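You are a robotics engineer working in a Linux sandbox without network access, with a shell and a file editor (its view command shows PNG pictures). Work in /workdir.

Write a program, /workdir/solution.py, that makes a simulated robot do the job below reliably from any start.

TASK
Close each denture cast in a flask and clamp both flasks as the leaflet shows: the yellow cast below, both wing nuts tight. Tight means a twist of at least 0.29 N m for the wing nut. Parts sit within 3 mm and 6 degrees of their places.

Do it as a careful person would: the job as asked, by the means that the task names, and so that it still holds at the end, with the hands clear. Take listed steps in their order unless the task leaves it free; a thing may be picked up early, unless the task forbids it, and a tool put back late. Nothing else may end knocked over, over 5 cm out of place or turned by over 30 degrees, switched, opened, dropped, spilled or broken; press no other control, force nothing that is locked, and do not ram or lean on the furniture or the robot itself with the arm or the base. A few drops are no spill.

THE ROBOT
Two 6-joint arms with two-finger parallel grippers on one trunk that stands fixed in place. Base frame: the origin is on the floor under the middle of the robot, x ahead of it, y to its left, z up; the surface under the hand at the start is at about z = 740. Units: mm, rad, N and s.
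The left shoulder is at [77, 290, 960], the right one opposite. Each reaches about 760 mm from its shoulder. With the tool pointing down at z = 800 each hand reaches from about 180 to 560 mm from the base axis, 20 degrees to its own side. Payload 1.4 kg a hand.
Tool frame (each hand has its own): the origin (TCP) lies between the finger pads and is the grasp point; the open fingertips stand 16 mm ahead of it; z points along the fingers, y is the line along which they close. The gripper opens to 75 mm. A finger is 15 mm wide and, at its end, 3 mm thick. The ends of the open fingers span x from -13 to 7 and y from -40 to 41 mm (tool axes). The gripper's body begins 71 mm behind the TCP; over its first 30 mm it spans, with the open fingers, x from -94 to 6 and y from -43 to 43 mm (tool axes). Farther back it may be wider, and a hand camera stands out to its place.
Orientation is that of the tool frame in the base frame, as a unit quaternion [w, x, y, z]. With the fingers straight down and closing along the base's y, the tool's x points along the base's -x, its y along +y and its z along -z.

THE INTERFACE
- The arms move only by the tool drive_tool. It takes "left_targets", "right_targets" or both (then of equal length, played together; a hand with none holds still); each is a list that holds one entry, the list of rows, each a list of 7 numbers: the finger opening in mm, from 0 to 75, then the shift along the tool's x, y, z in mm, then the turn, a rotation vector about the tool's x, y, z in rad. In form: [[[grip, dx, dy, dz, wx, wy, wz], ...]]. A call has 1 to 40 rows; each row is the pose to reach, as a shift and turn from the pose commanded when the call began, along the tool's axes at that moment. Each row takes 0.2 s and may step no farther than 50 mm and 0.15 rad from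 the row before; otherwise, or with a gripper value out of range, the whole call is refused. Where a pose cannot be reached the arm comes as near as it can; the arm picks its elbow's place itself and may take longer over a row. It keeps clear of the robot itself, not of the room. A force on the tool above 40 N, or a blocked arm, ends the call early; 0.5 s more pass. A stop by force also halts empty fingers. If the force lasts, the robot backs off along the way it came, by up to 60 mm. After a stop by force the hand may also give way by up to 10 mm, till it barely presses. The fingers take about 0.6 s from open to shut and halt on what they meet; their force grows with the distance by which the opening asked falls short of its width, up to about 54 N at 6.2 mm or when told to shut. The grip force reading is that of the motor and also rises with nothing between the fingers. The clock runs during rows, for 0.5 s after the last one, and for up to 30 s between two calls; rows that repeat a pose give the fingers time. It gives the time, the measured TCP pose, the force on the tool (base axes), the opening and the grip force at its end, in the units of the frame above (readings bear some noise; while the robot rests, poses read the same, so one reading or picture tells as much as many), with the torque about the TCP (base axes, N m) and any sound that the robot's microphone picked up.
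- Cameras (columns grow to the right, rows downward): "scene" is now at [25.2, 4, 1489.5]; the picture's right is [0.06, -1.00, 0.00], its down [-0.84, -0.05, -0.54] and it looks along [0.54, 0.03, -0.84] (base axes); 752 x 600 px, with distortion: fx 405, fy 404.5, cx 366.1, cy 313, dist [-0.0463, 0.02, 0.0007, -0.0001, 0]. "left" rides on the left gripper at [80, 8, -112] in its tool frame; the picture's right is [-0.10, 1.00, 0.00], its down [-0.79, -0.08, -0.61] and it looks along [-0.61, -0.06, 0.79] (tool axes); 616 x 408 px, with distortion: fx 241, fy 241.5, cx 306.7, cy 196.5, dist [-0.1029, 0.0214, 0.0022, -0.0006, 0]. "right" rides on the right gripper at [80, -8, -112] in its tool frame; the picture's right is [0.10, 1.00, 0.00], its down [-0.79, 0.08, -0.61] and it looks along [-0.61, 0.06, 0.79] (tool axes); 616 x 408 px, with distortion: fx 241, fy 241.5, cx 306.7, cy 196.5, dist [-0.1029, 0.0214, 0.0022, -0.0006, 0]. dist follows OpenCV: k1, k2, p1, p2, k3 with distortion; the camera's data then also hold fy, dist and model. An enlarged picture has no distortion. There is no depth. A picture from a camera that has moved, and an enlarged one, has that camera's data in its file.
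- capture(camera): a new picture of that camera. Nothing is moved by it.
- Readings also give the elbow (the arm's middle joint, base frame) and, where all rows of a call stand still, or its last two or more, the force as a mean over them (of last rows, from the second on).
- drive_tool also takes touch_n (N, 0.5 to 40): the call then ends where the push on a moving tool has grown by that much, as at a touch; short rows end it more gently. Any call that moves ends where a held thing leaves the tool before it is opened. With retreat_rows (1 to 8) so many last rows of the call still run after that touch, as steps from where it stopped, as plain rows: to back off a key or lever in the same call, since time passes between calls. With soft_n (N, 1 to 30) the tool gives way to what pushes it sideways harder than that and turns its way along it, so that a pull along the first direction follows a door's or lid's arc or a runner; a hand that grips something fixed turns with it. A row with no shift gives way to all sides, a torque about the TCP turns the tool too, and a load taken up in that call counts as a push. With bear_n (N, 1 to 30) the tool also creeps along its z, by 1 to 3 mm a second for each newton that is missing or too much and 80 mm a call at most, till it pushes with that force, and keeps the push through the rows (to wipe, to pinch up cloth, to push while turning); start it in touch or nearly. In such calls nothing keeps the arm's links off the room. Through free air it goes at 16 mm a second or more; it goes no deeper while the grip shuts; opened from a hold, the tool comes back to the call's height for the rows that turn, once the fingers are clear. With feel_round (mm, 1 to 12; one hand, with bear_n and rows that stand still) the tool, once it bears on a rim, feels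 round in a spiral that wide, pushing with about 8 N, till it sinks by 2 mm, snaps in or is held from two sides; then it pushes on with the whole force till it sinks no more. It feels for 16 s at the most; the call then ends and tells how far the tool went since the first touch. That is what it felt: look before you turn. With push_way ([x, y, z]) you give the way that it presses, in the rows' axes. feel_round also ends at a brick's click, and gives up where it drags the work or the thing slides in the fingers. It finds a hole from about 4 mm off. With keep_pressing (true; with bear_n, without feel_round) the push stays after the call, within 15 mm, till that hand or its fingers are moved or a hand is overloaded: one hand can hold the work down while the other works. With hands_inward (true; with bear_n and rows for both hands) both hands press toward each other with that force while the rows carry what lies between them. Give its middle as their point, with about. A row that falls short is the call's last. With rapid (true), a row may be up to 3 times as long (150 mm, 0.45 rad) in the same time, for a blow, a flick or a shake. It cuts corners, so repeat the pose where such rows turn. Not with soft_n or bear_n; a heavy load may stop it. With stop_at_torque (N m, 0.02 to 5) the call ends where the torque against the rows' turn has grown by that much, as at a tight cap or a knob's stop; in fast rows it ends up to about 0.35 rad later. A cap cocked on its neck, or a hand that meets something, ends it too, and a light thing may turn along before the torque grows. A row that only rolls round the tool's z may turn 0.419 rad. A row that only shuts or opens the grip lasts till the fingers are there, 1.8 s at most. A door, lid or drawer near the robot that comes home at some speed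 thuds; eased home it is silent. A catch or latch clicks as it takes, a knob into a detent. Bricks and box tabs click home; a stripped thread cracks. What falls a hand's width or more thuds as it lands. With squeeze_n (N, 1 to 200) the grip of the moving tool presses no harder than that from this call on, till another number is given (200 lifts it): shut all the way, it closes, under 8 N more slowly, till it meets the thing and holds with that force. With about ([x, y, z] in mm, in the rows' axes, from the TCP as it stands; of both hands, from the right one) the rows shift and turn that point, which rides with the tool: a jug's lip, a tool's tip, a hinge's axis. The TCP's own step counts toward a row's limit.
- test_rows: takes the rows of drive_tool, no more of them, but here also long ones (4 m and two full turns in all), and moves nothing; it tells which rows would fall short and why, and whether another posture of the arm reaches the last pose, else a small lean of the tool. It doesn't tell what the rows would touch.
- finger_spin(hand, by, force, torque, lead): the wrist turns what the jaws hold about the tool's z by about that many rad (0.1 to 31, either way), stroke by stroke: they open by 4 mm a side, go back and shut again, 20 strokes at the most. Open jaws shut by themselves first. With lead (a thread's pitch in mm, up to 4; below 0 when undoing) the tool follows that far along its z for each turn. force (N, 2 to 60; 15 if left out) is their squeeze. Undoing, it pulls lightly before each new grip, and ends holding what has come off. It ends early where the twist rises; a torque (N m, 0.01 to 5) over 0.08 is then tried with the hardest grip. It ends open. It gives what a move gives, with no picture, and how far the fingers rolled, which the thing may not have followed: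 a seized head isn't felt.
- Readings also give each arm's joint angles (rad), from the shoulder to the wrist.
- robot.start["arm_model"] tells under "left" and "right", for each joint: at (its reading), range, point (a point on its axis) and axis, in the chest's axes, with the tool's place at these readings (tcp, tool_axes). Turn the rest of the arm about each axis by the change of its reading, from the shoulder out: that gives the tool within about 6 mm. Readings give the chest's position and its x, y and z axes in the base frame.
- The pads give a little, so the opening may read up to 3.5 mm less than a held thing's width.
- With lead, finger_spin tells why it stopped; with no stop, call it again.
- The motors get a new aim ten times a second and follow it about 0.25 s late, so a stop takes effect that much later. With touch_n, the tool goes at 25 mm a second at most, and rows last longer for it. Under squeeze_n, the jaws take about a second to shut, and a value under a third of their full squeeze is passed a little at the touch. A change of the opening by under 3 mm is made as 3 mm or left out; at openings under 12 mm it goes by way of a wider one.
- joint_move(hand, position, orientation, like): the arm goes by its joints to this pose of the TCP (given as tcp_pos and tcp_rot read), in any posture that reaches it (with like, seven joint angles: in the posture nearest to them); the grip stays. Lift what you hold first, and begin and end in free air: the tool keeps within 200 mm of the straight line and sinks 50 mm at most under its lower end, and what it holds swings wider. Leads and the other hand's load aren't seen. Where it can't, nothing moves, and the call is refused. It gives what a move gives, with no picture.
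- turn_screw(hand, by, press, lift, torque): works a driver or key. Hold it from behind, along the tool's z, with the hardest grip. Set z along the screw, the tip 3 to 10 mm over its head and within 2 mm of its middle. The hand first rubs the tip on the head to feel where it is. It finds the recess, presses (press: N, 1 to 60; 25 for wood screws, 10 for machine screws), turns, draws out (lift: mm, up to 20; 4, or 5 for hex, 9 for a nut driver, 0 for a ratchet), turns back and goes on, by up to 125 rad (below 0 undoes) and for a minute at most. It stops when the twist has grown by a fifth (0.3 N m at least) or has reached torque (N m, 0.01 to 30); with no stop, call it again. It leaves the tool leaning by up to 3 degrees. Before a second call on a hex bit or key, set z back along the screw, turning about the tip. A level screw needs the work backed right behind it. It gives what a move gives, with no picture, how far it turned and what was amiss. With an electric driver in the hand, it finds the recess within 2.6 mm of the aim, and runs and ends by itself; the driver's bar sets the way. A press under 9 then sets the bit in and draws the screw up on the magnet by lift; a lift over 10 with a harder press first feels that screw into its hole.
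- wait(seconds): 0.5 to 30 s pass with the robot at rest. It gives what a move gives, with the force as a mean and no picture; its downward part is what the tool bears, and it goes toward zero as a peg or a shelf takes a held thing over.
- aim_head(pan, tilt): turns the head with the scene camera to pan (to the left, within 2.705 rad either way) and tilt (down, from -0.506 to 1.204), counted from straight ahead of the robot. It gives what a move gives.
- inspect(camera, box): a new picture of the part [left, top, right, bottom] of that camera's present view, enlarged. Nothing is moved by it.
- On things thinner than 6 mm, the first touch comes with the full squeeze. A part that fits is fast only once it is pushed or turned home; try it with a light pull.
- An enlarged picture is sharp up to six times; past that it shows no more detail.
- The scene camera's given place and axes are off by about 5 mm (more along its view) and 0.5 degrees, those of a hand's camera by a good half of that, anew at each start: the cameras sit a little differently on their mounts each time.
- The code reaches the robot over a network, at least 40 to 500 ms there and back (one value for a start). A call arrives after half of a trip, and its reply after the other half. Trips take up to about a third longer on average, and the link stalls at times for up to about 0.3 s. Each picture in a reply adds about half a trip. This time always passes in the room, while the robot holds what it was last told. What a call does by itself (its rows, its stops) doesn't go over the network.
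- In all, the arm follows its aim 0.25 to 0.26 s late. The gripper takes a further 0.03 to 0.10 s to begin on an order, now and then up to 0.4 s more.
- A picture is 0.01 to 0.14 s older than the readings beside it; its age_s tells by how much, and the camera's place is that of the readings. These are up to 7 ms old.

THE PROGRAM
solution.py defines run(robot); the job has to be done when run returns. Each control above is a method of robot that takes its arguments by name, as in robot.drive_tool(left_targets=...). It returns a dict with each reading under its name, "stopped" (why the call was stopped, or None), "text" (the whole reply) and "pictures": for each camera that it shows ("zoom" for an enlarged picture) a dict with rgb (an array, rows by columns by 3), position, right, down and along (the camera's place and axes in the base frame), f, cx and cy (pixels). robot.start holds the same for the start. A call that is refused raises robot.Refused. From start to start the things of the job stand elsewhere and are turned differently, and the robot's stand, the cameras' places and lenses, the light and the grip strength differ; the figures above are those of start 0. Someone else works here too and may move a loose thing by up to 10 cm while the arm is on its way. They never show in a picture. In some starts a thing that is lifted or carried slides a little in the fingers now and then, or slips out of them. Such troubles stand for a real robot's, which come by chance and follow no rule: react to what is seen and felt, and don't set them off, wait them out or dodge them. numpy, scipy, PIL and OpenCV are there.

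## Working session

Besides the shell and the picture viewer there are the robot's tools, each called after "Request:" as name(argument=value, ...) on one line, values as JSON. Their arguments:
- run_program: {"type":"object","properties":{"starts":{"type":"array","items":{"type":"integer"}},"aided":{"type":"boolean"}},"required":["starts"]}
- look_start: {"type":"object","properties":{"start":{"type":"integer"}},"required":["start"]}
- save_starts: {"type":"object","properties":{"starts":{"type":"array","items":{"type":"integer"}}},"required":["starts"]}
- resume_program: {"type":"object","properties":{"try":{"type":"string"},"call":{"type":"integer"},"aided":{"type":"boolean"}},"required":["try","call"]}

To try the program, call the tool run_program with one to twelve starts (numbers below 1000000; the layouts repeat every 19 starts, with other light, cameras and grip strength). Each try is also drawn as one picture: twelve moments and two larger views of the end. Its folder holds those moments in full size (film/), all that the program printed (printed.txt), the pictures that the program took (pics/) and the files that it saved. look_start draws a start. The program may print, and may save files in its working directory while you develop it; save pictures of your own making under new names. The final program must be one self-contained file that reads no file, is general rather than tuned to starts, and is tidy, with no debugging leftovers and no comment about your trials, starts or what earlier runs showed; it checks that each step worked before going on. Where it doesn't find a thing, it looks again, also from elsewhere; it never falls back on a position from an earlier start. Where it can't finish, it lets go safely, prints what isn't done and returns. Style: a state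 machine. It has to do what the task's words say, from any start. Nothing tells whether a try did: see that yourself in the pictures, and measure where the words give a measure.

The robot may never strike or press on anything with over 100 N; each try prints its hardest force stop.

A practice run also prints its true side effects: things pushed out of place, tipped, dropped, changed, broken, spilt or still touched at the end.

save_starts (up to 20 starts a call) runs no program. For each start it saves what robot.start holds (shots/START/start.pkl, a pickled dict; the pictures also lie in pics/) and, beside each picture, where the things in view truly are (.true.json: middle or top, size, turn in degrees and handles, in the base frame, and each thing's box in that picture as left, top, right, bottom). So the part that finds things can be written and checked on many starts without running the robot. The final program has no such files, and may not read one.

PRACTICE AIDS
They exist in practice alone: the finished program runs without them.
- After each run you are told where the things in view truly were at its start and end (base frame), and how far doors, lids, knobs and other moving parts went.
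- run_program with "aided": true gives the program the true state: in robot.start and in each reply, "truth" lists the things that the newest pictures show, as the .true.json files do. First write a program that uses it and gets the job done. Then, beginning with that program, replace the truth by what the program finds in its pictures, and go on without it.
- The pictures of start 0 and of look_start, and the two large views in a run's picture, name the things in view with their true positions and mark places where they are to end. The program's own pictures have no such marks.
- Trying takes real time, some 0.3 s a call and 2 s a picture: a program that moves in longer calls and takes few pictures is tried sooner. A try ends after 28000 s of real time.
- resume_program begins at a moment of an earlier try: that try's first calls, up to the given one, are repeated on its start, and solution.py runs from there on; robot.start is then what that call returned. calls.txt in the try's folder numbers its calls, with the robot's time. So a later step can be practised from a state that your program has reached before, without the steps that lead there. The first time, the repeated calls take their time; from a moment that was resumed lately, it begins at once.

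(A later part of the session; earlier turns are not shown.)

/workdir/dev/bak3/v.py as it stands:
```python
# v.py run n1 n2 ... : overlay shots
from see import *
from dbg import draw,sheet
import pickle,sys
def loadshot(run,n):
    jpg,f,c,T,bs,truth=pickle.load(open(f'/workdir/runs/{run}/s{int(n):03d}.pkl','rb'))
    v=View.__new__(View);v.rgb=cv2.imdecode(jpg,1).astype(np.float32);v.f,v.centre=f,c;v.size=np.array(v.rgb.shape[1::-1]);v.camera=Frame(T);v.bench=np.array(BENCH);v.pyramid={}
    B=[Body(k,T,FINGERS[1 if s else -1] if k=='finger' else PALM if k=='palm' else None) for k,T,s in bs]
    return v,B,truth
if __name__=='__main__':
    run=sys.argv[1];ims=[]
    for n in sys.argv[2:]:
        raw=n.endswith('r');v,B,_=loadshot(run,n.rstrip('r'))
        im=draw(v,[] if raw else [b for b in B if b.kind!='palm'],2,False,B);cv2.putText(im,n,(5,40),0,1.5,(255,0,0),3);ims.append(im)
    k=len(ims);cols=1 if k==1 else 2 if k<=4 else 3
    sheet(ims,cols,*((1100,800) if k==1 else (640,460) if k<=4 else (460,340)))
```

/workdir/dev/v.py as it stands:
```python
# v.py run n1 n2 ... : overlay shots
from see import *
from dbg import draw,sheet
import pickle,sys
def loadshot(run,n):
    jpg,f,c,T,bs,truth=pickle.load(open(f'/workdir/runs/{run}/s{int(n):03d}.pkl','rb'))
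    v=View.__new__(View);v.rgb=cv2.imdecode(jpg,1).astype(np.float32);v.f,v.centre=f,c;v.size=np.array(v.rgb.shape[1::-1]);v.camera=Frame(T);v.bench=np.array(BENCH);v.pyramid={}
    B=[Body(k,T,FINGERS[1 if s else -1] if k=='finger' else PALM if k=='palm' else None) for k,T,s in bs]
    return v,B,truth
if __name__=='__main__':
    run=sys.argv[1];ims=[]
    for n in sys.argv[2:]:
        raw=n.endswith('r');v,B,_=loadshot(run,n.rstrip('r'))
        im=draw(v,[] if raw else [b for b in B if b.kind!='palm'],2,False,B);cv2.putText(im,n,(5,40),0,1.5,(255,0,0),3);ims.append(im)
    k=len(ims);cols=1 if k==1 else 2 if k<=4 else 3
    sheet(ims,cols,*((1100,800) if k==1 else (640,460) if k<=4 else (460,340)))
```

```bash
cd /workdir; cat dev/job.py; cat dev/eyes.py
```

```text
from act import *
# ---------------------------------------------------------------- the job

MOST_STATES, MOST_TROUBLES = 400, 30


class Job:
    """The state machine: each state does its work and returns the next state, or None at the end."""

    def __init__(self, robot):
        self.hands = Hands(robot)
        self.bench, self.eyes, self.arms = self.hands.bench, self.hands.eyes, self.hands.arms
        self.move, self.drag, self.screws, self.spots = None, None, [], []
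        self.troubles, self.pulls, self.attempts, self.looks = 0, 0, 0, 0

    def run(self):
        state = self.begin
        state = resumed(self) or state  #DBG
        for count in itertools.count():
            if checkpoint(self, state): return  #DBG
            try:
                state = state()
            except Exception as trouble:
                print(f'{state.__name__}: {trouble}')
                log('TROUBLE', repr(trouble)); blame(trouble)  #DBG
                self.troubles += 1
                state = None if state == self.finish else self.finish if state == self.give_up else self.recover
            if not state:
                return self.report()
            if (self.troubles > MOST_TROUBLES or count > MOST_STATES) and state != self.finish:
                state = self.give_up

    def begin(self):
        doubtful = [arm for arm in self.arms if not self.eyes.calibrate(arm)]
        self.hands.drive.follow({arm: swing(arm, arm.q, PARKED[arm.side]) for arm in self.arms})
        for arm in doubtful:
            if not self.eyes.calibrate(arm):
                print(f'the {arm.name} camera does not show its fingers well')
        return self.survey

    def survey(self):
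        self.hands.park(*self.arms)
        for turn in (0, -0.3, 0.3):
            self.spots = self.eyes.survey(turn)
            if not self.bench.missing():
                return self.choose
        if self.bench.clamp:
            self.spots += [self.bench.clamp.T[:2, 3] + (110, y) for y in (50, -50)]
        return self.scout

    def scout(self):
        if not (self.spots and self.bench.missing()):
            return self.choose
        self.hands.scout(self.spots.pop(0))
        return self.scout

    def choose(self):
        bench = self.bench
        if not bench.clamp:
            return self.look_again('clamp')
        if self.slack():
            return self.wind
        if len(bench.clamp.riders) == len(STEPS):
            return self.finish
        log('clamp', bench.clamp.T[:2, 3], math.degrees(yaw_of(bench.clamp.T)), 'reach', post_reach(bench.clamp.T))  #DBG
        kind, self.attempts = STEPS[len(bench.clamp.riders)][0], 0
        far = not bench.clamp.riders and self.pulls < 3 and post_reach(bench.clamp.T) > 398 + 8 * self.pulls
        self.drag = far and plan_drag(bench, self.arms)
        self.move = self.drag and clearing_move(bench, self.arms, self.drag)
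        if self.drag and not self.move:
            return self.pull
        self.move = self.move or next_move(bench, self.arms)
        m = self.move  #DBG
        log('MOVE', m and (m.part.kind, m.arm.name, round(m.cost, 1), 'p', round(math.degrees(m.grasp.pitch)), m.part.T[:2, 3].round(), m.to_seat or m.goal[:2, 3].round()))  #DBG
        if self.move:
            return self.take
        rakes = (plan_rake(bench, self.arms, part) for part in bench.loose if part.kind == kind and lay_flat(part, 3))
        self.move = next(filter(None, rakes), None)
        log('RAKE', self.move and (self.move.way, self.move.pitch, self.move.length))  #DBG
        return self.rake if self.move else self.look_again(kind)

    def look_again(self, kind):
        """Forgets the parts of a kind that can't be taken, and has them looked for anew."""
        print(f'no {kind} is within reach')
        self.looks += 1
        if self.looks > 4:
            return self.give_up
        self.hands.park(*self.arms)
        self.spots = [part.middle[:2] for part in self.bench.loose if part.kind == kind]
        self.bench.loose = [part for part in self.bench.loose if part.kind != kind]
        return self.scout if self.spots and self.looks % 2 else self.survey

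    def rake(self):
        self.hands.rake(self.move)
        return self.survey

    def pull(self):
        self.hands.pull(self.drag)
        self.pulls += 1
        return self.survey

    def take(self):
        self.bench.botched.append(self.move.part.T @ self.move.grasp.T)
        self.hands.take(self.move)
        self.bench.botched, self.looks = [], 0
        return self.put_on if self.move.to_seat else self.set_down

    def set_down(self):
        self.hands.set_down(self.move)
        return self.survey if self.bench.missing() else self.choose

    def put_on(self):
        self.hands.put_on(self.move)
        return self.thread if self.move.part.kind == 'nut' else self.leave

    def leave(self):
        self.hands.leave(self.move)
        return self.check

    def check(self):
        self.hands.check(self.move)
        return self.choose

    def thread(self):
        self.screws.insert(0, self.hands.start_thread(self.move))
        return self.wind

    def wanted_twist(self):
        return TIGHT if len(self.screws) == len(POSTS) else SNUG

    def slack(self):
        return [screw for screw in self.screws if screw.twist < self.wanted_twist()]

    def wind(self):
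        """One stroke.  The nut that was tightened last may have eased the other, so that is tried once more."""
        screw = self.slack()[0]
        self.hands.wind(screw, self.wanted_twist())
        if screw in self.slack():
            return self.wind
        if screw is not self.screws[0]:
            self.screws[0].twist = NEARLY_TIGHT
        self.hands.rise(screw.arm, 32)
        return self.choose

    def recover(self):
        hands, move = self.hands, self.move
        for arm in self.arms:
            if not arm.held:
                hands.free(arm)
            elif arm.opening < max(move.grasp.width - 12, 1.5):
                print(f'the {arm.held.kind} has slipped out of the hand')
                part = hands.let_go(arm, move.grasp.opening)
                if move.to_seat and norm(part.T[:2, 3] - move.goal[:2, 3]) < 30:
                    self.bench.loose.append(part)
                    hands.rise(arm, 20)
                    return self.check
                arm.grip = 75.0
                hands.rise(arm, 45)
                self.eyes.look_around(arm)
            else:
                self.attempts += 1
                if move.to_seat:
                    hands.lift_off(move)
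                return self.put_on if move.to_seat and self.attempts < 3 else self.put_aside
        return self.survey

    def put_aside(self):
        move, bench = self.move, self.bench
        for self.move in relay(bench, move.part, [move], [], bench.cloud(), around(bench.clamp, 45)):
            self.hands.set_down(self.move)
            bench.botched.append(move.part.T @ move.grasp.T)
            return self.survey
        raise Trouble(f'no free place for the {move.part.kind}')

    def give_up(self):
        for arm in self.arms:
            if arm.held:
                if self.move.to_seat:
                    self.hands.lift_off(self.move)
                self.put_aside()
        return self.finish

    def finish(self):
        for arm in self.arms:
            if arm.held:
                self.hands.lower_away(arm)
            self.hands.free(arm)
        self.hands.park(*self.arms)

    def report(self):
        left = [f'the {kind} is not on' for kind, _, _ in STEPS[len(self.bench.stack[1:]):]]
        left += ['a wing nut is not tight' for screw in self.screws if screw.twist < NEARLY_TIGHT or screw.height() > 3]
        print('Not done: ' + '; '.join(left) if left else 'Both flasks are clamped and both wing nuts are tight.')


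def run(robot):
    robot = Proxy(robot)  #DBG
    if config().get('resume'):  #DBG
        job = Job.__new__(Job); job.eyes = Eyes.__new__(Eyes); job.eyes.robot = robot  #DBG
        return job.run()  #DBG
    Job(robot).run()


class Proxy:  #DBG
    def __init__(s, r): s.r = r; s.start = r.start; s.Refused = r.Refused; s.config = config()  #DBG
    def __getattr__(s, n):  #DBG
        def call(**k):  #DBG
            overtime()  #DBG
            r = getattr(s.r, n)(**k); DBG['calls'] = DBG.get('calls', 0) + 1  #DBG
            t = r.get('truth'); DBG['time'] = r.get('time', DBG.get('time'))  #DBG
            if t is not None: DBG['truth'] = t['things'] if isinstance(t, dict) else t  #DBG
            if r.get('stopped'): log('STOPPED', r['stopped'], r.get('left_tcp_pos'), r.get('right_tcp_pos'))  #DBG
            odd = [l for l in r.get('text', '').split('\n') if l and 'joints allow' not in l and not l.startswith(('time', 'left_', 'right_', 'chest', 'head pan'))]  #DBG
            if odd and n == 'drive_tool': log('TEXT', str(odd)[:200])  #DBG
            return r  #DBG
        return call  #DBG
def blame(t):  #DBG
    import traceback  #DBG
    if not isinstance(t, (Trouble, Stopped)): log('BUG', traceback.format_exc())  #DBG
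def overtime():  #DBG
    import time  #DBG
    if time.time() - DBG.setdefault('t0', time.time()) > config().get('cap', 3000): log('OVERTIME'); raise SystemExit('overtime')  #DBG
def config():  #DBG
    return DBG.setdefault('config', CONFIG)  #DBG
def pickler():  #DBG
    import pickle  #DBG
    class P(pickle.Pickler):  #DBG
        def persistent_id(s, o):  #DBG
            if isinstance(o, Proxy): return ('robot', 0)  #DBG
            if isinstance(o, type) and globals().get(o.__name__) is o and o.__module__ == Job.__module__: return ('class', o.__name__)  #DBG
            if isinstance(o, Shape): return ('shape', [k for k in SHAPES if SHAPES[k] is o][0])  #DBG
    return P  #DBG
def checkpoint(job, state):  #DBG
    log('STATE', state.__name__, 'robot time', DBG.get('time'))  #DBG
    with open(f'ck{DBG.get("calls", 0)}_{state.__name__}.pkl', 'wb') as f:  #DBG
        free = job.bench.free  #DBG
        job.bench.free = free if free is None else np.minimum(free, 255).astype(np.uint8)  #DBG
        for lens in job.eyes.lenses.values(): lens['rgb'] = np.zeros(lens['rgb'].shape[:2] + (0,))  #DBG
        pickler()(f).dump((job.__dict__, state.__name__, DBG.get('calls', 0)))  #DBG
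    return config().get('until') and config()['until'](job, state.__name__)  #DBG
def resumed(job):  #DBG
    import pickle  #DBG
    if not config().get('resume'): return None  #DBG
    robot = job.eyes.robot  #DBG
    class U(pickle.Unpickler):  #DBG
        def persistent_load(s, p): return robot if p[0] == 'robot' else globals()[p[1]] if p[0] == 'class' else SHAPES[p[1]]  #DBG
    d, name, DBG['calls'] = U(open(config()['resume'], 'rb')).load()  #DBG
    job.__dict__.update(d); job.troubles = 0; job.bench.__dict__.setdefault('botched', []); Screw.most = 0; Arm.adrift = False; [job.__dict__.setdefault(k, v) for k, v in dict(screws=[], attempts=0, looks=0, spots=[]).items()]; config().get('fix', lambda j: 0)(job)  #DBG
    return getattr(job, config().get('state', name))  #DBG
from see import *
# ---------------------------------------------------------------- what is known, and how it is kept true

# The leaflet's steps: the part, the height of its seat, and how far above that its guide begins.
STEPS = [('bottom', 13.7, 4), ('yellow cast', 19.7, 7), ('ring', 35.6, 5), ('lid', 62.3, 5),
         ('bottom', 72.8, 0), ('blue cast', 78.8, 7), ('ring', 94.7, 5), ('lid', 121.4, 5),
         ('plate', 131.9, 63.9), ('spring', 141.7, 54.1), ('spring', 141.7, 54.1), ('yoke', 171.7, 24.1),
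         ('nut', 192.6, 3.2), ('nut', 192.6, 3.2)]


class Bench:
    """The table: the clamp with what rides on it, the loose parts, the room between them, and failed grasps."""

    def __init__(self):
        self.clamp, self.loose, self.botched = None, [], []
        self.free, self.tall = None, np.empty((0, 3))

    @property
    def stack(self):
        return [self.clamp, *self.clamp.riders] if self.clamp else []

    @property
    def bodies(self):
        return self.stack + self.loose

    def cloud(self, *without):
        return np.vstack([SHOULDER_PLATE, self.tall] + [body.cloud for body in self.bodies if body not in without])

    def missing(self):
        kinds = ['clamp'] + [kind for kind, _, _ in STEPS]
        for body in self.bodies:
            kinds.remove(body.kind)
        return kinds

    def add(self, bodies):
        for body in bodies:
            if body.kind == 'clamp':
                self.clamp = body
            else:
                self.loose.append(body)


def track(view, body, scene, spread):
    """Follows a body that may have shifted on the table; false if the view shows that it is gone."""
    pairs, before = [(view, one) for one in [body, *body.riders]], body.T
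    if support(pairs, scene)[1] < 10:
        return True
    info = information((spread, spread, *ON_TABLE, spread))
    sweep(pairs, body, info, scene, int(150 * spread))
    refine(pairs, {body: (body.T, information((spread, spread, 2, 0.1, 0.1, spread)))}, scene, (3, 2))
    share, _ = support(pairs, scene)
    step = gap(body.T, before) * (1, 1, 0, 0, 0, 1)
    found = share > (0.3 if norm(step * (1, 1, 0, 0, 0, body.shape.radius)) < 3 else 0.45)
    body.move(nudged(before, step) if found else before)
    return found


class Eyes:
    """Takes pictures, and corrects the bench and the arms by them."""

    def __init__(self, robot, bench):
        self.robot, self.bench = robot, bench
        self.lenses = dict(robot.start['pictures'])
        self.head, self.head_error = robot.start['head pan, tilt'], np.eye(4)

    def whole(self, name, camera):
        return View(self.robot.capture(camera=name)['pictures'][name], camera)

    def enlarged(self, name, camera, points, margin=10):
        lens = self.lenses[name]
        local, size = apply(inv(camera.T), points), np.array(lens['rgb'].shape[1::-1])
        xy = np.clip(local[:, :2] / np.maximum(local[:, 2:], 10), -1.3, 1.3)
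        square = (xy ** 2).sum(1, keepdims=True)
        k1, k2 = (0, 0) if lens.get('dist') is None else lens['dist'][:2]
        pixels = (lens['cx'], lens['cy']) + lens['f'] * xy * (1 + k1 * square + k2 * square ** 2)
        low = np.clip(pixels.min(0) - margin, 0, size - 70)
        high = np.clip(pixels.max(0) + margin, low + 70, size)
        box = [int(edge) for edge in (*low, *high)]
        return View(self.robot.inspect(camera=name, box=box)['pictures']['zoom'], camera)

    def survey(self, turn=0.0):
        """Goes over the table with the head's camera; returns the spots where the colour of a missing part shows."""
        bench, stated = self.bench, stated_pose(self.lenses['scene'])
        if turn:
            self.robot.aim_head(pan=self.head[0] + turn, tilt=self.head[1])
            stated = stated_pose(self.robot.capture(camera='scene')['pictures']['scene'])
        camera = Frame(stated @ self.head_error)
        areas = [block(260, 800, y - 260, y + 260, TABLE, TABLE) for y in (-500, -90, 320)]
        views = [self.enlarged('scene', camera, area) for area in areas]
        if turn:
            self.robot.aim_head(pan=self.head[0], tilt=self.head[1])
        if bench.clamp:
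            view = best_view(views, bench.clamp.middle)
            found = any(track(view, bench.clamp, bench.bodies, spread) for spread in (5, 15, 40))
            if not (found or bench.clamp.riders):
                bench.clamp = None
        bench.loose = [part for part in bench.loose if track(best_view(views, part.middle), part, bench.bodies, 5)]
        bench.add(search(views, bench.missing(), bench.bodies))
        if bench.free is None and bench.bodies:
            tidy_up(views, bench.bodies)
            self.head_error = inv(stated) @ camera.T
            bench.free, bench.tall = chart(views, bench.bodies)
        for view in views: shot('survey', view, bench.bodies)  #DBG
        log('survey missing', bench.missing())  #DBG
        return [xy for kind in dict.fromkeys(bench.missing())
                for xy in candidates(from_above(views, bench.bodies), kind)[:2]]

    def hand(self, arm):
        """The hand's camera where the readings put it, with the hand's bodies as its riders."""
        tool = arm.tool()
        riders = [Body('finger', tool @ shift(y=sign * arm.opening / 2), FINGERS[sign]) for sign in FINGERS]
        riders.append(Body('palm', tool, PALM))
        if arm.held:
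            arm.held.move(tool @ arm.hold)
            riders.append(arm.held)
        return Frame(tool @ arm.mount, riders)

    def calibrate(self, arm):
        """Finds how the camera sits on its hand, from the open fingers; false unless both fit well."""
        camera = self.hand(arm)
        fingers, camera.riders = camera.riders[:2], []
        view = self.enlarged(arm.name, camera, apply(arm.tool(), block(-8, 8, -45, 45, -25, 22)), 12)
        pairs, stated = [(view, finger) for finger in fingers], camera.T

        def fit(step):
            camera.move(shift(*step * arm.tool()[:3, 2]) @ stated)
            sweep(pairs, camera, information((3, 3, 3, 0.2, 0.2, 0.2)), fingers, 4000)
            refine(pairs, {camera: (stated, information((2.5, 2.5, 2.5, 0.2, 0.2, 0.2)))}, fingers, (6, 4, 3))
            log('calibrate', step, deg(gap(inv(arm.tool()) @ camera.T, arm.mount)), support(pairs, fingers))  #DBG
            return min(support([pair], fingers)[0] for pair in pairs), True

        found = best_of(map(fit, (0, -6, 6, -12, 12)), [camera], 0.7, 0.45)
        shot('fingers', view, fingers)  #DBG
        arm.mount = inv(arm.tool()) @ camera.T
        return bool(found)

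    def locate(self, arm, view, bodies, loose=()):
        """Fits a hand's camera to the bodies; those in loose may have shifted a little."""
        camera, (T, covariance, _) = view.camera, arm.camera()
        scene, pairs = self.bench.bodies + camera.riders, [(view, body) for body in bodies]

        def fit(widening):
            info = np.linalg.inv(covariance + widening * np.linalg.inv(information((1.5, 1.5, 1, 0.3, 0.3, 0.3))))
            sweep(pairs, camera, info, scene, 1200, 240)
            priors = {camera: (T, np.linalg.inv(widening * covariance))}
            priors.update({body: (body.T, information((1.5, 1.5, *ON_TABLE, 1.5))) for body in loose})
            H = refine(pairs, priors, scene, (4, 3, 2), 300)
            share, seen = support(pairs, scene)
            log(f'  locate {arm.name[0]} w{widening} f{view.f:.0f} share {share:.2f} seen {seen:.0f}', deg(gap(camera.T, T)))  #DBG
            return share * (seen > 12), np.linalg.inv(H)[:6, :6] / widening

        remaining = best_of(map(fit, (1, 3, 9)), [camera, *loose], 0.42, 0.28) if bodies else None
        if remaining is not None:
            arm.learn(camera.T, remaining)
        return remaining is not None

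    def follow(self, view, part):
        """Fits a part that is about to be taken; false if it is gone."""
        if lay_flat(part, 1.5):
            return track(view, part, self.bench.bodies + view.camera.riders, 4)
        found = self.fit_part(view, part, information(np.ones(6)), (2, 5, 8), 0.6, 0.42)
        lay_flat(part, 3)
        return found

    def look_around(self, arm, part=None):
        """Takes a hand's bearings from all it sees, follows a part that has shifted, and looks for lost ones."""
        bench, view = self.bench, self.whole(arm.name, self.hand(arm))
        near = [body for body in bench.bodies
                if norm(body.middle - view.T[:3, 3]) < 420 and view.shows(view.project(body.cloud[::20])).any()]
        found = self.locate(arm, view, near, [body for body in near if body in bench.loose])
        if part and not self.follow(view, part):
            found = False
            if part in bench.loose:
                bench.loose.remove(part)
        if bench.missing() and not any(rider.kind in SHAPES for rider in view.camera.riders):
            bench.add(search([view], bench.missing(), bench.bodies + view.camera.riders, fallen=True))
            log('sought', [(round(s, 2), b.kind, b.middle, round(math.degrees(tilt_of(b.T)))) for s, b in search.fits if b], 'missing', bench.missing())  #DBG
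        shot('around', view, bench.bodies + view.camera.riders)  #DBG
        return found

    def look_at(self, arm, bodies, points):
        """Takes a hand's bearings from these bodies in a close view of the points."""
        view = self.enlarged(arm.name, self.hand(arm), points)
        found = self.locate(arm, view, bodies)
        shot('at', view, self.bench.bodies + view.camera.riders)  #DBG
        return view if found else None

    def overlook(self, arm):
        """Takes a hand's bearings from how the head's camera shows its load over the clamp."""
        stack, hand, (T, covariance, _) = self.bench.stack, self.hand(arm), arm.camera()
        head = Frame(stated_pose(self.lenses['scene']) @ self.head_error)
        view = self.enlarged('scene', head, np.vstack([arm.held.cloud, stack[0].cloud]), 4)
        scene, seat, load = self.bench.bodies + hand.riders, [(view, body) for body in stack], [(view, arm.held)]
        priors = {hand: (T, np.linalg.inv(covariance)), head: (head.T, information((2, 2, 5, 0.15, 0.15, 0.3)))}
        sweep(seat, head, priors[head][1], scene)
        sweep(load, hand, priors[hand][1] / 4, scene)
        H = refine(seat + load, priors, scene, (4, 3, 2), 300)
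        log('  overlook', deg(gap(hand.T, T)), support(seat, scene), support(load, scene)); shot('over', view, scene)  #DBG
        if min(support(seat, scene)[0], support(load, scene)[0]) < 0.2:
            return False
        arm.learn(hand.T, np.linalg.inv(H)[:6, :6])
        return True

    def fit_part(self, view, part, info, spreads, good, enough):
        """Fits a part within ever wider spreads of its pose; false if the view does not show it there."""
        scene, pairs, before = self.bench.bodies + view.camera.riders, [(view, part)], part.T

        def fit(spread):
            sweep(pairs, part, info / spread ** 2, scene)
            refine(pairs, {part: (before, info / spread ** 2)}, scene, (4, 3, 2))
            share, seen = support(pairs, scene); log(f'  {"held" if part in view.camera.riders else "judge"} s{spread} share {share:.2f} seen {seen:.0f}', deg(gap(part.T, before)))  #DBG
            return support(pairs, scene)[0], True

        found = best_of(map(fit, spreads), [part], good, enough)
        shot('fit' if found else 'unfit', view, scene)  #DBG
        return bool(found)

    def feel_out(self, arm, view):
        """Fits the held part in its hand; false if the view does not show it there."""
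        part, tool = arm.held, view.T @ inv(arm.mount)
        lever = np.cross(np.eye(3), tool[:3, 3] - part.T[:3, 3]).T
        at_tool = np.kron(np.eye(2), tool[:3, :3].T) @ np.block([[np.eye(3), lever], [np.zeros((3, 3)), np.eye(3)]])
        part.move(tool @ arm.hold)
        info = at_tool.T @ information((1.5, 0.7, 1.5, 1.2, 2, 1.2)) @ at_tool
        found = self.fit_part(view, part, info, (1, 2.5, 5), 0.42 if part.kind == 'spring' else 0.55, 0.34)
        arm.hold = inv(tool) @ part.T
        return found


def shot(name, view, bodies):  #DBG
    import pickle  #DBG
    DBG['n'] += 1  #DBG
    log(f'  shot {DBG["n"]} {name}')  #DBG
    pickle.dump((cv2.imencode('.jpg', view.rgb.astype(np.uint8), [1, 95])[1], view.f, view.centre, view.T, [(b.kind, b.T, b.shape is FINGERS[1] or (b.kind == 'finger' and b.shape.middle[1] > 0)) for b in bodies], DBG.get('truth')), open(f's{DBG["n"]:03d}.pkl', 'wb'))  #DBG

def truth_near(p):  #DBG
    t = min(DBG.get('truth') or [], key=lambda t: norm(np.array(t.get('centre', (0, 0, 0))) - p), default=None)  #DBG
    return t and ('TRUE', t['name'], t['centre'], t['yaw'], t['tilt'], t['foot_top_z'])  #DBG
```

```bash
cd /workdir; grep -n "shot\|STATE" runs/041_start94/log.txt | awk '{print}' | sed -n '/c358/,/c385/p' | head -40; sed -n 355,382p runs/041_start94/calls.txt | cut -c1-200
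```

```text
687:1312 c358   shot 171 at
689:1312 c358   shot 172 fit
691:1312 c358 STATE leave robot time 838.9
693:1323 c361 STATE check robot time 844.9
695:1324 c362   shot 173 at
697:1324 c362   shot 174 fit
699:1324 c362 STATE choose robot time 844.9
702:1324 c362 STATE take robot time 844.9
706:1338 c366   shot 175 around
709:1341 c368   shot 176 at
716:1349 c373   shot 177 fit
717:1349 c373 STATE put_on robot time 869.6
720:1368 c376   shot 178 around
725:1380 c378   shot 179 at
727:1380 c378   shot 180 fit
733:1384 c380   shot 181 at
735:1385 c380   shot 182 fit
737:1385 c380 STATE recover robot time 887.9
738:1385 c380 STATE put_on robot time 887.9
742:1391 c381   shot 183 around
747:1400 c383   shot 184 at
749:1400 c383   shot 185 fit
755:1405 c385   shot 186 at
355 836.1 s drive_tool
356 836.4 s inspect
357 838.9 s drive_tool
358 839.2 s inspect
359 840.7 s drive_tool
360 842.6 s drive_tool
361 844.9 s drive_tool
362 845.1 s inspect
363 850.3 s drive_tool
364 852.8 s drive_tool
365 858.5 s drive_tool
366 858.8 s capture
367 861.8 s drive_tool
368 862.1 s inspect
369 864.7 s drive_tool
370 866.1 s drive_tool
371 867.3 s drive_tool
372 869.6 s drive_tool
373 869.9 s inspect
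374 876.5 s drive_tool
375 880.5 s drive_tool
376 880.8 s capture
377 885.4 s drive_tool
378 885.6 s inspect
379 887.9 s drive_tool
380 888.1 s inspect
381 890.6 s capture
382 894.7 s drive_tool
```

```bash
cd /workdir/dev; python v.py 041_start94 173 175 178 179; cat plan.py
```

```text
from eyes import *
# ---------------------------------------------------------------- planning

PARKED = {side: np.array([1.15 * side, -0.1, 1.75, 1.2, 0.0, 0.0]) for side in (1, -1)}
RELEASE = 6.0
HALF_STROKE = rad(100)


class Trouble(Exception):
    """A step did not work out."""


def stepping_stones(arm, q):
    """Postures above and behind a posture."""
    T = arm.tool(q)
    out = arm.outward(T[:3, 3])
    for (back, up), way in itertools.product(((0, 35), (0, 80), (60, 25), (120, 25), (90, 90), (0, 150), (60, 220)),
                                             (out, np.array([1.0, 0, 0]))):
        tipped = (nudged(T, np.r_[up * UP - back * way, pitch * np.cross(out, UP)]) for pitch in (0, 0.2, 0.45, 0.8))
        stone = next((stone for stone in map(arm.joints, tipped) if leeway(stone) > 0.02), None)
        if stone is not None and (back or way is out):
            yield stone


def low_stones(arm, goal, chance):
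    """Postures round about the way to a goal that keep the load near the table, and others right above them."""
    for share in np.clip(chance.uniform(-0.3, 1.5, 130), 0, 1):
        T = arm.tool(arm.q + share * (goal - arm.q))
        place = T[:3, 3] + chance.normal(0, (75, 75, 0))
        turn = np.cross(arm.outward(T[:3, 3]), arm.outward(place))[2] + chance.normal(0, 0.25)
        T = pose(rot_z(turn) @ T[:3, :3], place)
        height = apply(T @ arm.hold, arm.held.shape.hull.corners)[:, 2].min() - TABLE
        for drop in [height - chance.choice((28, 28, 60))] + [0] * int(share in (0, 1) and height > 70):
            stone = arm.nearest(shift(z=-drop) @ T)
            if leeway(stone) > 0.02:
                yield stone


def peril(bench, part, starts):
    """For the straight lines between the starts, how badly the part would land if it slipped on its way."""
    tops = np.zeros(GRID.shape[:2], np.float32)
    cloud = bench.cloud()
    np.maximum.at(tops, cell_of(cloud[cloud[:, 0] > 200]), cloud[cloud[:, 0] > 200, 2] - TABLE)
    tops = cv2.dilate(tops, disc(part.shape.high[1] + 8))
    shares = np.linspace(0.05, 0.95, 8)[:, None]
    points = (starts[:, None, None] * (1 - shares) + starts[:, None] * shares).reshape(-1, 3)
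    height, below = np.maximum(points[:, 2] - TABLE, 0), tops[cell_of(points)]
    near_edge = np.clip(50 + 0.25 * height - bench.free[cell_of(points)], 0, None) / 12
    risk = height / 70 + near_edge + 1.0 * (below > 0) + 12 * (below > height + 5)
    return risk.reshape(len(starts), len(starts), -1).mean(2)


def way_to(arm, goal, bench, cloud, margin=18.0, low=True):
    """Postures to go through to a goal, clear of the cloud; what is carried stays low and over the table if it can."""
    chance, low = np.random.default_rng(int(margin)), low and arm.held
    between = arm.q + chance.uniform(0, 1, (80, 1)) * (goal - arm.q)
    between += chance.normal((0, -0.25, 0, 0.2, 0, 0), (0.25, 0.25, 0.3, 0.25, 0.1, 0.4), (80, 6))
    nodes = np.array([arm.q, goal, *stepping_stones(arm, arm.q), *stepping_stones(arm, goal),
                      *[q for q in between if leeway(q) > 0.02], *(low_stones(arm, goal, chance) if low else ())])
    ends = [(arm.tool(q)[:3, 3], travel_room(arm, q, cloud)) for q in nodes[:2]]

    def clear(q):
        place = arm.tool(q)[:3, 3]
        needs = [min(room - 2.5 + 0.12 * norm(place - end), max(room - 3, 9) + 0.2 * max(norm(place - end) - 80, 0))
                 for end, room in ends]
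        return travel_room(arm, q, cloud) > min(margin, *needs)

    nodes = nodes[[k < 2 or clear(q) for k, q in enumerate(nodes)]]
    places = np.array([arm.tool(q)[:3, 3] for q in nodes])
    lengths = norm(places[:, None] - places, axis=2) + 120 * norm(nodes[:, None] - nodes, axis=2)
    costs, checked = 150 + lengths, set()
    if low:
        feet = np.array([apply(arm.tool(q) @ arm.hold, arm.held.shape.middle * (1, 1, 0)) for q in nodes])
        costs += 1.5 * (norm(feet[:, None] - feet, axis=2) + 40) * peril(bench, arm.held, feet)
    for _ in range(700):
        route, before = [1], dijkstra(costs, indices=0, return_predecessors=True)[1]
        if before[1] < 0:
            break
        while route[0]:
            route.insert(0, before[route[0]])
        for a, b in zip(route, route[1:]):
            samples = chance.permutation(np.linspace(nodes[a], nodes[b], 3 + int(lengths[a, b] / 14))[1:-1])
            if (a, b) not in checked and not all(map(clear, samples)):
                costs[a, b] = costs[b, a] = np.inf
                break
            checked.add((a, b))
        else:
            return nodes[route[1:]]
    if low and before[1] >= 0:
        return way_to(arm, goal, bench, cloud, margin, low=False)
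    if margin > 5:
        return way_to(arm, goal, bench, cloud, margin / 2)
    raise Trouble('no clear way for the arm')


def raised(T, height):
    """A tool pose moved up along the faces of its pads."""
    return shift(*height * unit(UP - T[2, 1] * T[:3, 1])) @ T


def awkwardness(arm, T, opening, cloud, rise=45.0):
    """How badly a tool pose suits an arm that comes from above; infinite if not at all."""
    poses, postures = [T, raised(T, rise)], []
    lowest = (FINGER_TIP.corners * (1, 0, 1) @ T[2, :3]).min() + T[2, 3] - abs(T[2, 1]) * opening / 2
    if abs(T[2, 1]) > 0.8 or lowest < TABLE:
        return np.inf
    for T in poses:
        postures.append(arm.joints(T))
        if leeway(postures[-1]) < 0.02:
            return np.inf
    near, room = cloud[abs(cloud - T[:3, 3]).max(1) < 330], 99.0
    for T, q in zip(poses, postures):
        room = min(room, finger_room(T, opening, near) + 5, hand_room(arm.side, T, opening, near),
                   link_room(arm.side, q, near))
        if room < 6:
            return np.inf
    roll, lean, cramp = abs(postures[0][5]), abs(postures[0][4]), max(0.12 - min(map(leeway, postures)), 0)
    return 0.15 * roll + 0.5 * lean + max(16 - room, 0) / 5 + 8 * cramp + 1.5 * stretch(postures[0])


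def heading_from(arm, T):
    """How far a downward tool is turned from pointing its camera at the shoulder."""
    out = arm.outward(T[:3, 3])
    return wrap(yaw_of(T @ pose(DOWN)) - math.atan2(out[1], out[0]))


class Move:
    """A part, the arm and grasp to take it with, and where it goes: to its seat, or elsewhere on the table."""

    def __init__(self, cost, part, arm, grasp, goal=None, to_seat=False):
        self.cost, self.part, self.arm, self.grasp, self.goal, self.to_seat = cost, part, arm, grasp, goal, to_seat


def by_cost(moves):
    return sorted((move for move in moves if move.cost < np.inf), key=lambda move: move.cost)


def pickups(bench, arms, part):
    cloud, poses = bench.cloud(part), [(grasp, part.T @ grasp.T) for grasp in GRASPS[part.kind]]

    def failures(T):
        return sum(norm(gap(T, other) * (1, 1, 1, 40, 40, 40)) < 18 for other in bench.botched)

    return by_cost(Move(grasp.cost + failures(T) + awkwardness(arm, T, grasp.opening, cloud), part, arm, grasp)
                   for arm in arms for grasp, T in poses)


def seats(bench):
    """The poses at which the next part may go on."""
    placed = bench.clamp.riders
    kind, height, _ = STEPS[len(placed)]
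    if kind in ('spring', 'nut'):
        posts = [bench.clamp.T @ shift(x, 0, height) for x in POSTS]
        yaws = np.arange(0, 2 * math.pi, rad(15 if kind == 'nut' else 45))
        return [post @ pose(rot_z(yaw)) for post in posts for yaw in yaws
                if not any(other.kind == kind and norm(other.T[:2, 3] - post[:2, 3]) < 30 for other in placed)]
    below = bench.clamp if kind in ('bottom', 'plate', 'yoke') else [part for part in placed if part.kind != kind
                                                                     and not part.kind.endswith('cast')][-1]
    return [levelled(below.T, TABLE + height) @ pose(rot_z(yaw)) for yaw in np.arange(0, 6, PERIOD.get(kind, 7))]


def seating(bench, move, cloud):
    """The move carried on to the best of the seats."""
    kind, _, entry = STEPS[len(bench.clamp.riders)]
    arm, grasp = move.arm, move.grasp
    goals = [goal for goal in seats(bench)
             if kind != 'nut' or rad(70) < heading_from(arm, goal @ grasp.T) < HALF_STROKE]
    costs = [(awkwardness(arm, goal @ grasp.T, grasp.width + RELEASE, cloud, entry + 15), goal) for goal in goals]
    cost, goal = min(costs, key=lambda item: item[0], default=(np.inf, None))
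    return Move(move.cost + 1.5 * cost, move.part, arm, grasp, goal, True)


def resting_places(bench, part, R, cloud, keep_clear, liking):
    """Free poses on the table with the attitude R, in the order of their spots' liking."""
    shape = part.shape
    spots = GRID[::12, ::12][bench.free[::12, ::12] > 35]
    taken = cKDTree(np.vstack([cloud[cloud[:, 2] < TABLE + 100], keep_clear])[:, :2])
    spots = spots[taken.query(spots)[0] > shape.high[1] + 22]
    for T in part.places[-3:]:
        spots = spots[norm(spots - T[:2, 3], axis=1) > 10]
    rest = shift(z=-TABLE) @ resting(shape, R, np.zeros(2))
    rim = thinned(apply(rest, shape.cloud) * (1, 1, 0), 8)
    for spot in spots[np.argsort(liking(spots))][:90]:
        poses = [flat(*spot, turn) for turn in np.arange(0, 2 * math.pi, rad(30))]
        yield [T @ rest for T in poses if taken.query(apply(T, rim)[:, :2])[0].min() > 22
               and bench.free[cell_of(apply(T, rim))].min() > 12]


def relay(bench, part, starts, ends, cloud, keep_clear, lying=False):
    """A move to a place on the table from which one of the ends, if any are given, can take the part on."""
    def liking(spots):
        handy = np.min([abs(norm(spots - (60, 300 * move.arm.side), axis=1) - 380) for move in ends or starts], 0)
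        near_edge = np.maximum(95.0 - bench.free[cell_of(spots)], 0)
        return norm(spots - part.T[:2, 3], axis=1) + 3 * np.maximum(handy - 60, 0) + 4 * near_edge

    def cost_at(T, moves):
        within_reach = (move for move in moves if leeway(move.arm.joints(T @ move.grasp.closed)) > 0.05)
        return next(((move.cost + cost, move) for move in itertools.islice(within_reach, 5)
                     for cost in [awkwardness(move.arm, T @ move.grasp.closed, move.grasp.opening, cloud)] if cost < 2),
                    (np.inf, None))

    found, R = [], part.T[:3, :3] if lying else rot_z(yaw_of(part.T))
    for rank, poses in enumerate(resting_places(bench, part, R, cloud, keep_clear, liking)):
        for T in poses:
            onward = cost_at(T, ends)[0] if ends else 0
            cost, start = cost_at(T, starts) if onward < np.inf else (np.inf, None)
            if start:
                found.append(Move(2 + len(part.places) + cost + onward + 0.03 * rank, part, start.arm, start.grasp, T))
        if len(found) > 12:
            break
    return by_cost(found)[:1]


def around(body, margin):
    """Points that keep other parts at a distance from a body."""
    return thinned((thinned(body.cloud * (1, 1, 0), 12)[:, None] + circle(margin, 0, n=8)).reshape(-1, 3), 8)


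def next_move(bench, arms):
    """The best way to bring the leaflet's next part to its seat, or nearer to it."""
    kind = STEPS[len(bench.clamp.riders)][0]
    parts = [part for part in bench.loose if part.kind == kind]
    starts = {part: pickups(bench, arms, part) for part in parts}
    direct = []
    for part in parts:
        cloud = bench.cloud(part)
        for start in [start for start in starts[part] if start.grasp.fit_to_place][:40]:
            if start.cost < min([move.cost for move in direct], default=np.inf):
                direct.append(seating(bench, start, cloud))
    direct = by_cost(direct)[:1]
    if direct and direct[0].cost < 3.5:
        return direct[0]
    cloud, keep_clear = bench.cloud(*parts), around(bench.clamp, 45)
    grasps = [grasp for grasp in GRASPS[kind] if grasp.fit_to_place][:4 if kind == 'spring' else 80]
    ends = by_cost(seating(bench, Move(grasp.cost, None, arm, grasp), cloud) for arm in arms for grasp in grasps)
    ends = [end for end in ends if end.cost < ends[0].cost + 1.5]
    for onward in (ends, []):
        moves = by_cost(direct + [move for part in parts if starts[part]
                                  for move in relay(bench, part, starts[part], onward, bench.cloud(part), keep_clear)])
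        if moves:
            return moves[0]
    for part in parts:
        if starts[part] and tilt_of(part.T) > rad(70):
            righting = [Move(0, part, arm, grasp) for arm in arms for grasp in GRASPS[kind]
                        if -rad(60) < grasp.pitch < -rad(35) and abs((part.T @ grasp.T)[2, 1]) < 0.14]
            for move in relay(bench, part, starts[part], righting, bench.cloud(part), keep_clear, lying=True):
                return move
    return None


def vantage(arms, spot, cloud):
    """The best move of an empty hand to where its camera shows a spot on the table, or None."""
    moves = []
    for arm, pitch, distance in itertools.product(arms, np.radians([0, 20, 40]), (130, 190, 260)):
        out = arm.outward(np.r_[spot, TABLE])
        T = pose(rot_z(math.atan2(out[1], out[0])) @ rot_y(-pitch) @ DOWN, (*spot, TABLE)) @ shift(x=-30, z=-distance)
        moves.append(Move(awkwardness(arm, T, 75, cloud, 0) + distance / 100, None, arm, None, T))
    return next(iter(by_cost(moves)), None)


# ---------------------------------------------------------------- bringing the clamp within reach

POST_GRIP_HEIGHT, POST_GRIP_DEPTH, POST_GRIP_PITCH = 100.0, 10.0, rad(68)


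def post_reach(T):
    """How far the farther of a clamp's posts is from the shoulder on its side."""
    posts = sorted(apply(T, [(x, 0, 0) for x in POSTS])[:, :2], key=lambda post: -post[1])
    return max(norm(post - (60, 300 * side)) for post, side in zip(posts, (1, -1)))


def post_grip(arm, post, splay):
    out = arm.outward(post)
    heading = math.atan2(out[1], out[0]) - arm.side * splay
    return pose(rot_z(heading) @ rot_y(-POST_GRIP_PITCH) @ DOWN, post) @ shift(z=POST_GRIP_DEPTH)


class Drag:
    """Both hands pull the clamp by its posts to a goal; they are splayed while one post is behind the other."""

    def __init__(self, bench, arms, goal, splay):
        self.arms, self.goal, self.splay, start = arms, goal, splay, bench.clamp.T
        self.posts = dict(zip(arms, sorted(POSTS, key=lambda x: -apply(goal, (x, 0, 0))[1])))
        step = gap(goal, start)
        shares = np.linspace(0, 1, 3 + int(norm(step[:3]) / 25 + 4 * abs(step[5])))
        self.poses = [nudged(start, share * step) for share in shares]
        self.lane = np.vstack([around(Body('clamp', T), 6) for T in self.poses])
        lane = cKDTree(self.lane[:, :2])
        self.blockers = [part for part in bench.loose
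                         if lane.query(part.cloud[:, :2])[0].min() < 14 or self.room(part.cloud) < 10]
        self.apart = min(hand_room(arm.side, grips[arm], 50, hand_points(other, grips[other], 50))
                         for grips in map(self.grips, self.poses) for arm, other in (arms, arms[::-1]))
        self.cost = (len(self.blockers) + abs(step[5]) + splay + norm(step[:3]) / 200
                     + max(post_reach(goal) - 375, 0) / 10 + max(38 - self.apart, 0) / 6)

    def grips(self, T):
        return {arm: post_grip(arm, apply(T, (x, 0, POST_GRIP_HEIGHT)), self.splay * abs(T[0, 0]))
                for arm, x in self.posts.items()}

    def room(self, cloud):
        return min(hand_room(arm.side, grip @ shift(z=-back), 50, cloud) for T in self.poses[::2] + self.poses[-1:]
                   for arm, grip in self.grips(T).items() for back in (0, 30))

    def possible(self):
        """Whether the arms reach all the way, clear of each other and of the other's post."""
        for T in self.poses:
            grips = self.grips(T)
            for arm, other in (self.arms, self.arms[::-1]):
                post = apply(T, [(self.posts[other], 0, z) for z in range(0, 200, 5)])
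                cloud = np.vstack([post, hand_points(other, grips[other], 50), SHOULDER_PLATE])
                if leeway(arm.joints(grips[arm])) < 0.02 or hand_room(arm.side, grips[arm], 50, cloud) < 12:
                    return False
        return True


def plan_drag(bench, arms):
    drags = []
    for yaw, y in itertools.product((-math.pi / 2, math.pi / 2), (0, -20, 20)):
        goals = [flat(x, y, yaw) for x in range(345, 420, 5) if bench.free[cell_of((x, y))] > 50]
        if goals and abs(wrap(yaw - yaw_of(bench.clamp.T))) < rad(130):
            splays = (0, 0.2, 0.4) if abs(bench.clamp.T[0, 0]) > 0.6 else (0,)
            drags += [Drag(bench, arms, goals[0], splay) for splay in splays]
    return next((drag for drag in by_cost(drags) if drag.possible()), None)


def clearing_move(bench, arms, drag):
    """The best move that takes a part out of the clamp's lane."""
    keep_clear = np.vstack([drag.lane, around(Body('clamp', drag.goal), 45)]
                           + [hand_points(arm, grip, 50) for T in drag.poses for arm, grip in drag.grips(T).items()])
    keep_clear = keep_clear[keep_clear[:, 2] < TABLE + 55]
    for part in sorted(drag.blockers, key=lambda part: part.T[0, 3]):
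        starts = pickups(bench, arms, part)
        for move in relay(bench, part, starts, [], bench.cloud(part), keep_clear) if starts else []:
            return move
    return None


class Rake:
    """Fingertips set down behind a part that lies too far to be taken draw it nearer."""

    def __init__(self, arm, part, way, pitch, length):
        self.arm, self.part, self.way, self.pitch, self.length = arm, part, way, pitch, length
        self.opening = 60.0 if part.shape.radius > 70 else 25.0

    def start(self):
        """The tool's pose behind the part."""
        middle = self.part.middle
        beyond = ((self.part.cloud - middle) @ self.way).max() + 8 + 9 * math.tan(self.pitch)
        spot = (middle + beyond * self.way) * (1, 1, 0) + (TABLE + 3) * UP
        return Grasp(spot, math.atan2(self.way[1], self.way[0]), self.pitch, 0, 0).T

    def cost(self, cloud):
        lane = np.linspace(0, self.length + 20, 4)[:, None] * self.way
        others = cKDTree(cloud[cloud[:, 2] < TABLE + 30, :2])
        rooms = [others.query(self.part.cloud[:, :2] - step[:2])[0].min() for step in lane]
        if min(rooms) < min(rooms[0], 15):
            return np.inf
        worst = max(awkwardness(self.arm, shift(*-step) @ self.start(), self.opening, cloud) for step in lane)
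        return self.length / 100 + self.pitch + worst


def plan_rake(bench, arms, part):
    cloud, rakes = bench.cloud(part), []
    for arm in arms:
        out = arm.outward(part.middle)
        ways = [rot_z(turn) @ out for turn in (0, -0.35, 0.35)]
        if part.shape.radius > 70:
            ways.append(part.T[:3, 1] * np.sign(part.T[:3, 1] @ out))
        for way in ways:
            surplus = norm(part.middle[:2] - (60, 300 * arm.side)) - 450
            for pitch, length in itertools.product(np.radians([30, 38, 45, 52]), (surplus, surplus / 2)):
                if way @ out > 0.7 and 20 < length < 300:
                    rake = Rake(arm, part, way, pitch, length)
                    askew = abs(way @ part.T[:3, 0]) * (part.shape.radius > 70)
                    rakes.append((rake.cost(cloud) + 3 * askew + 4 * (length < surplus), rake))
    cost, rake = min(rakes, key=lambda item: item[0], default=(np.inf, None))
    return rake if cost < np.inf else None
```

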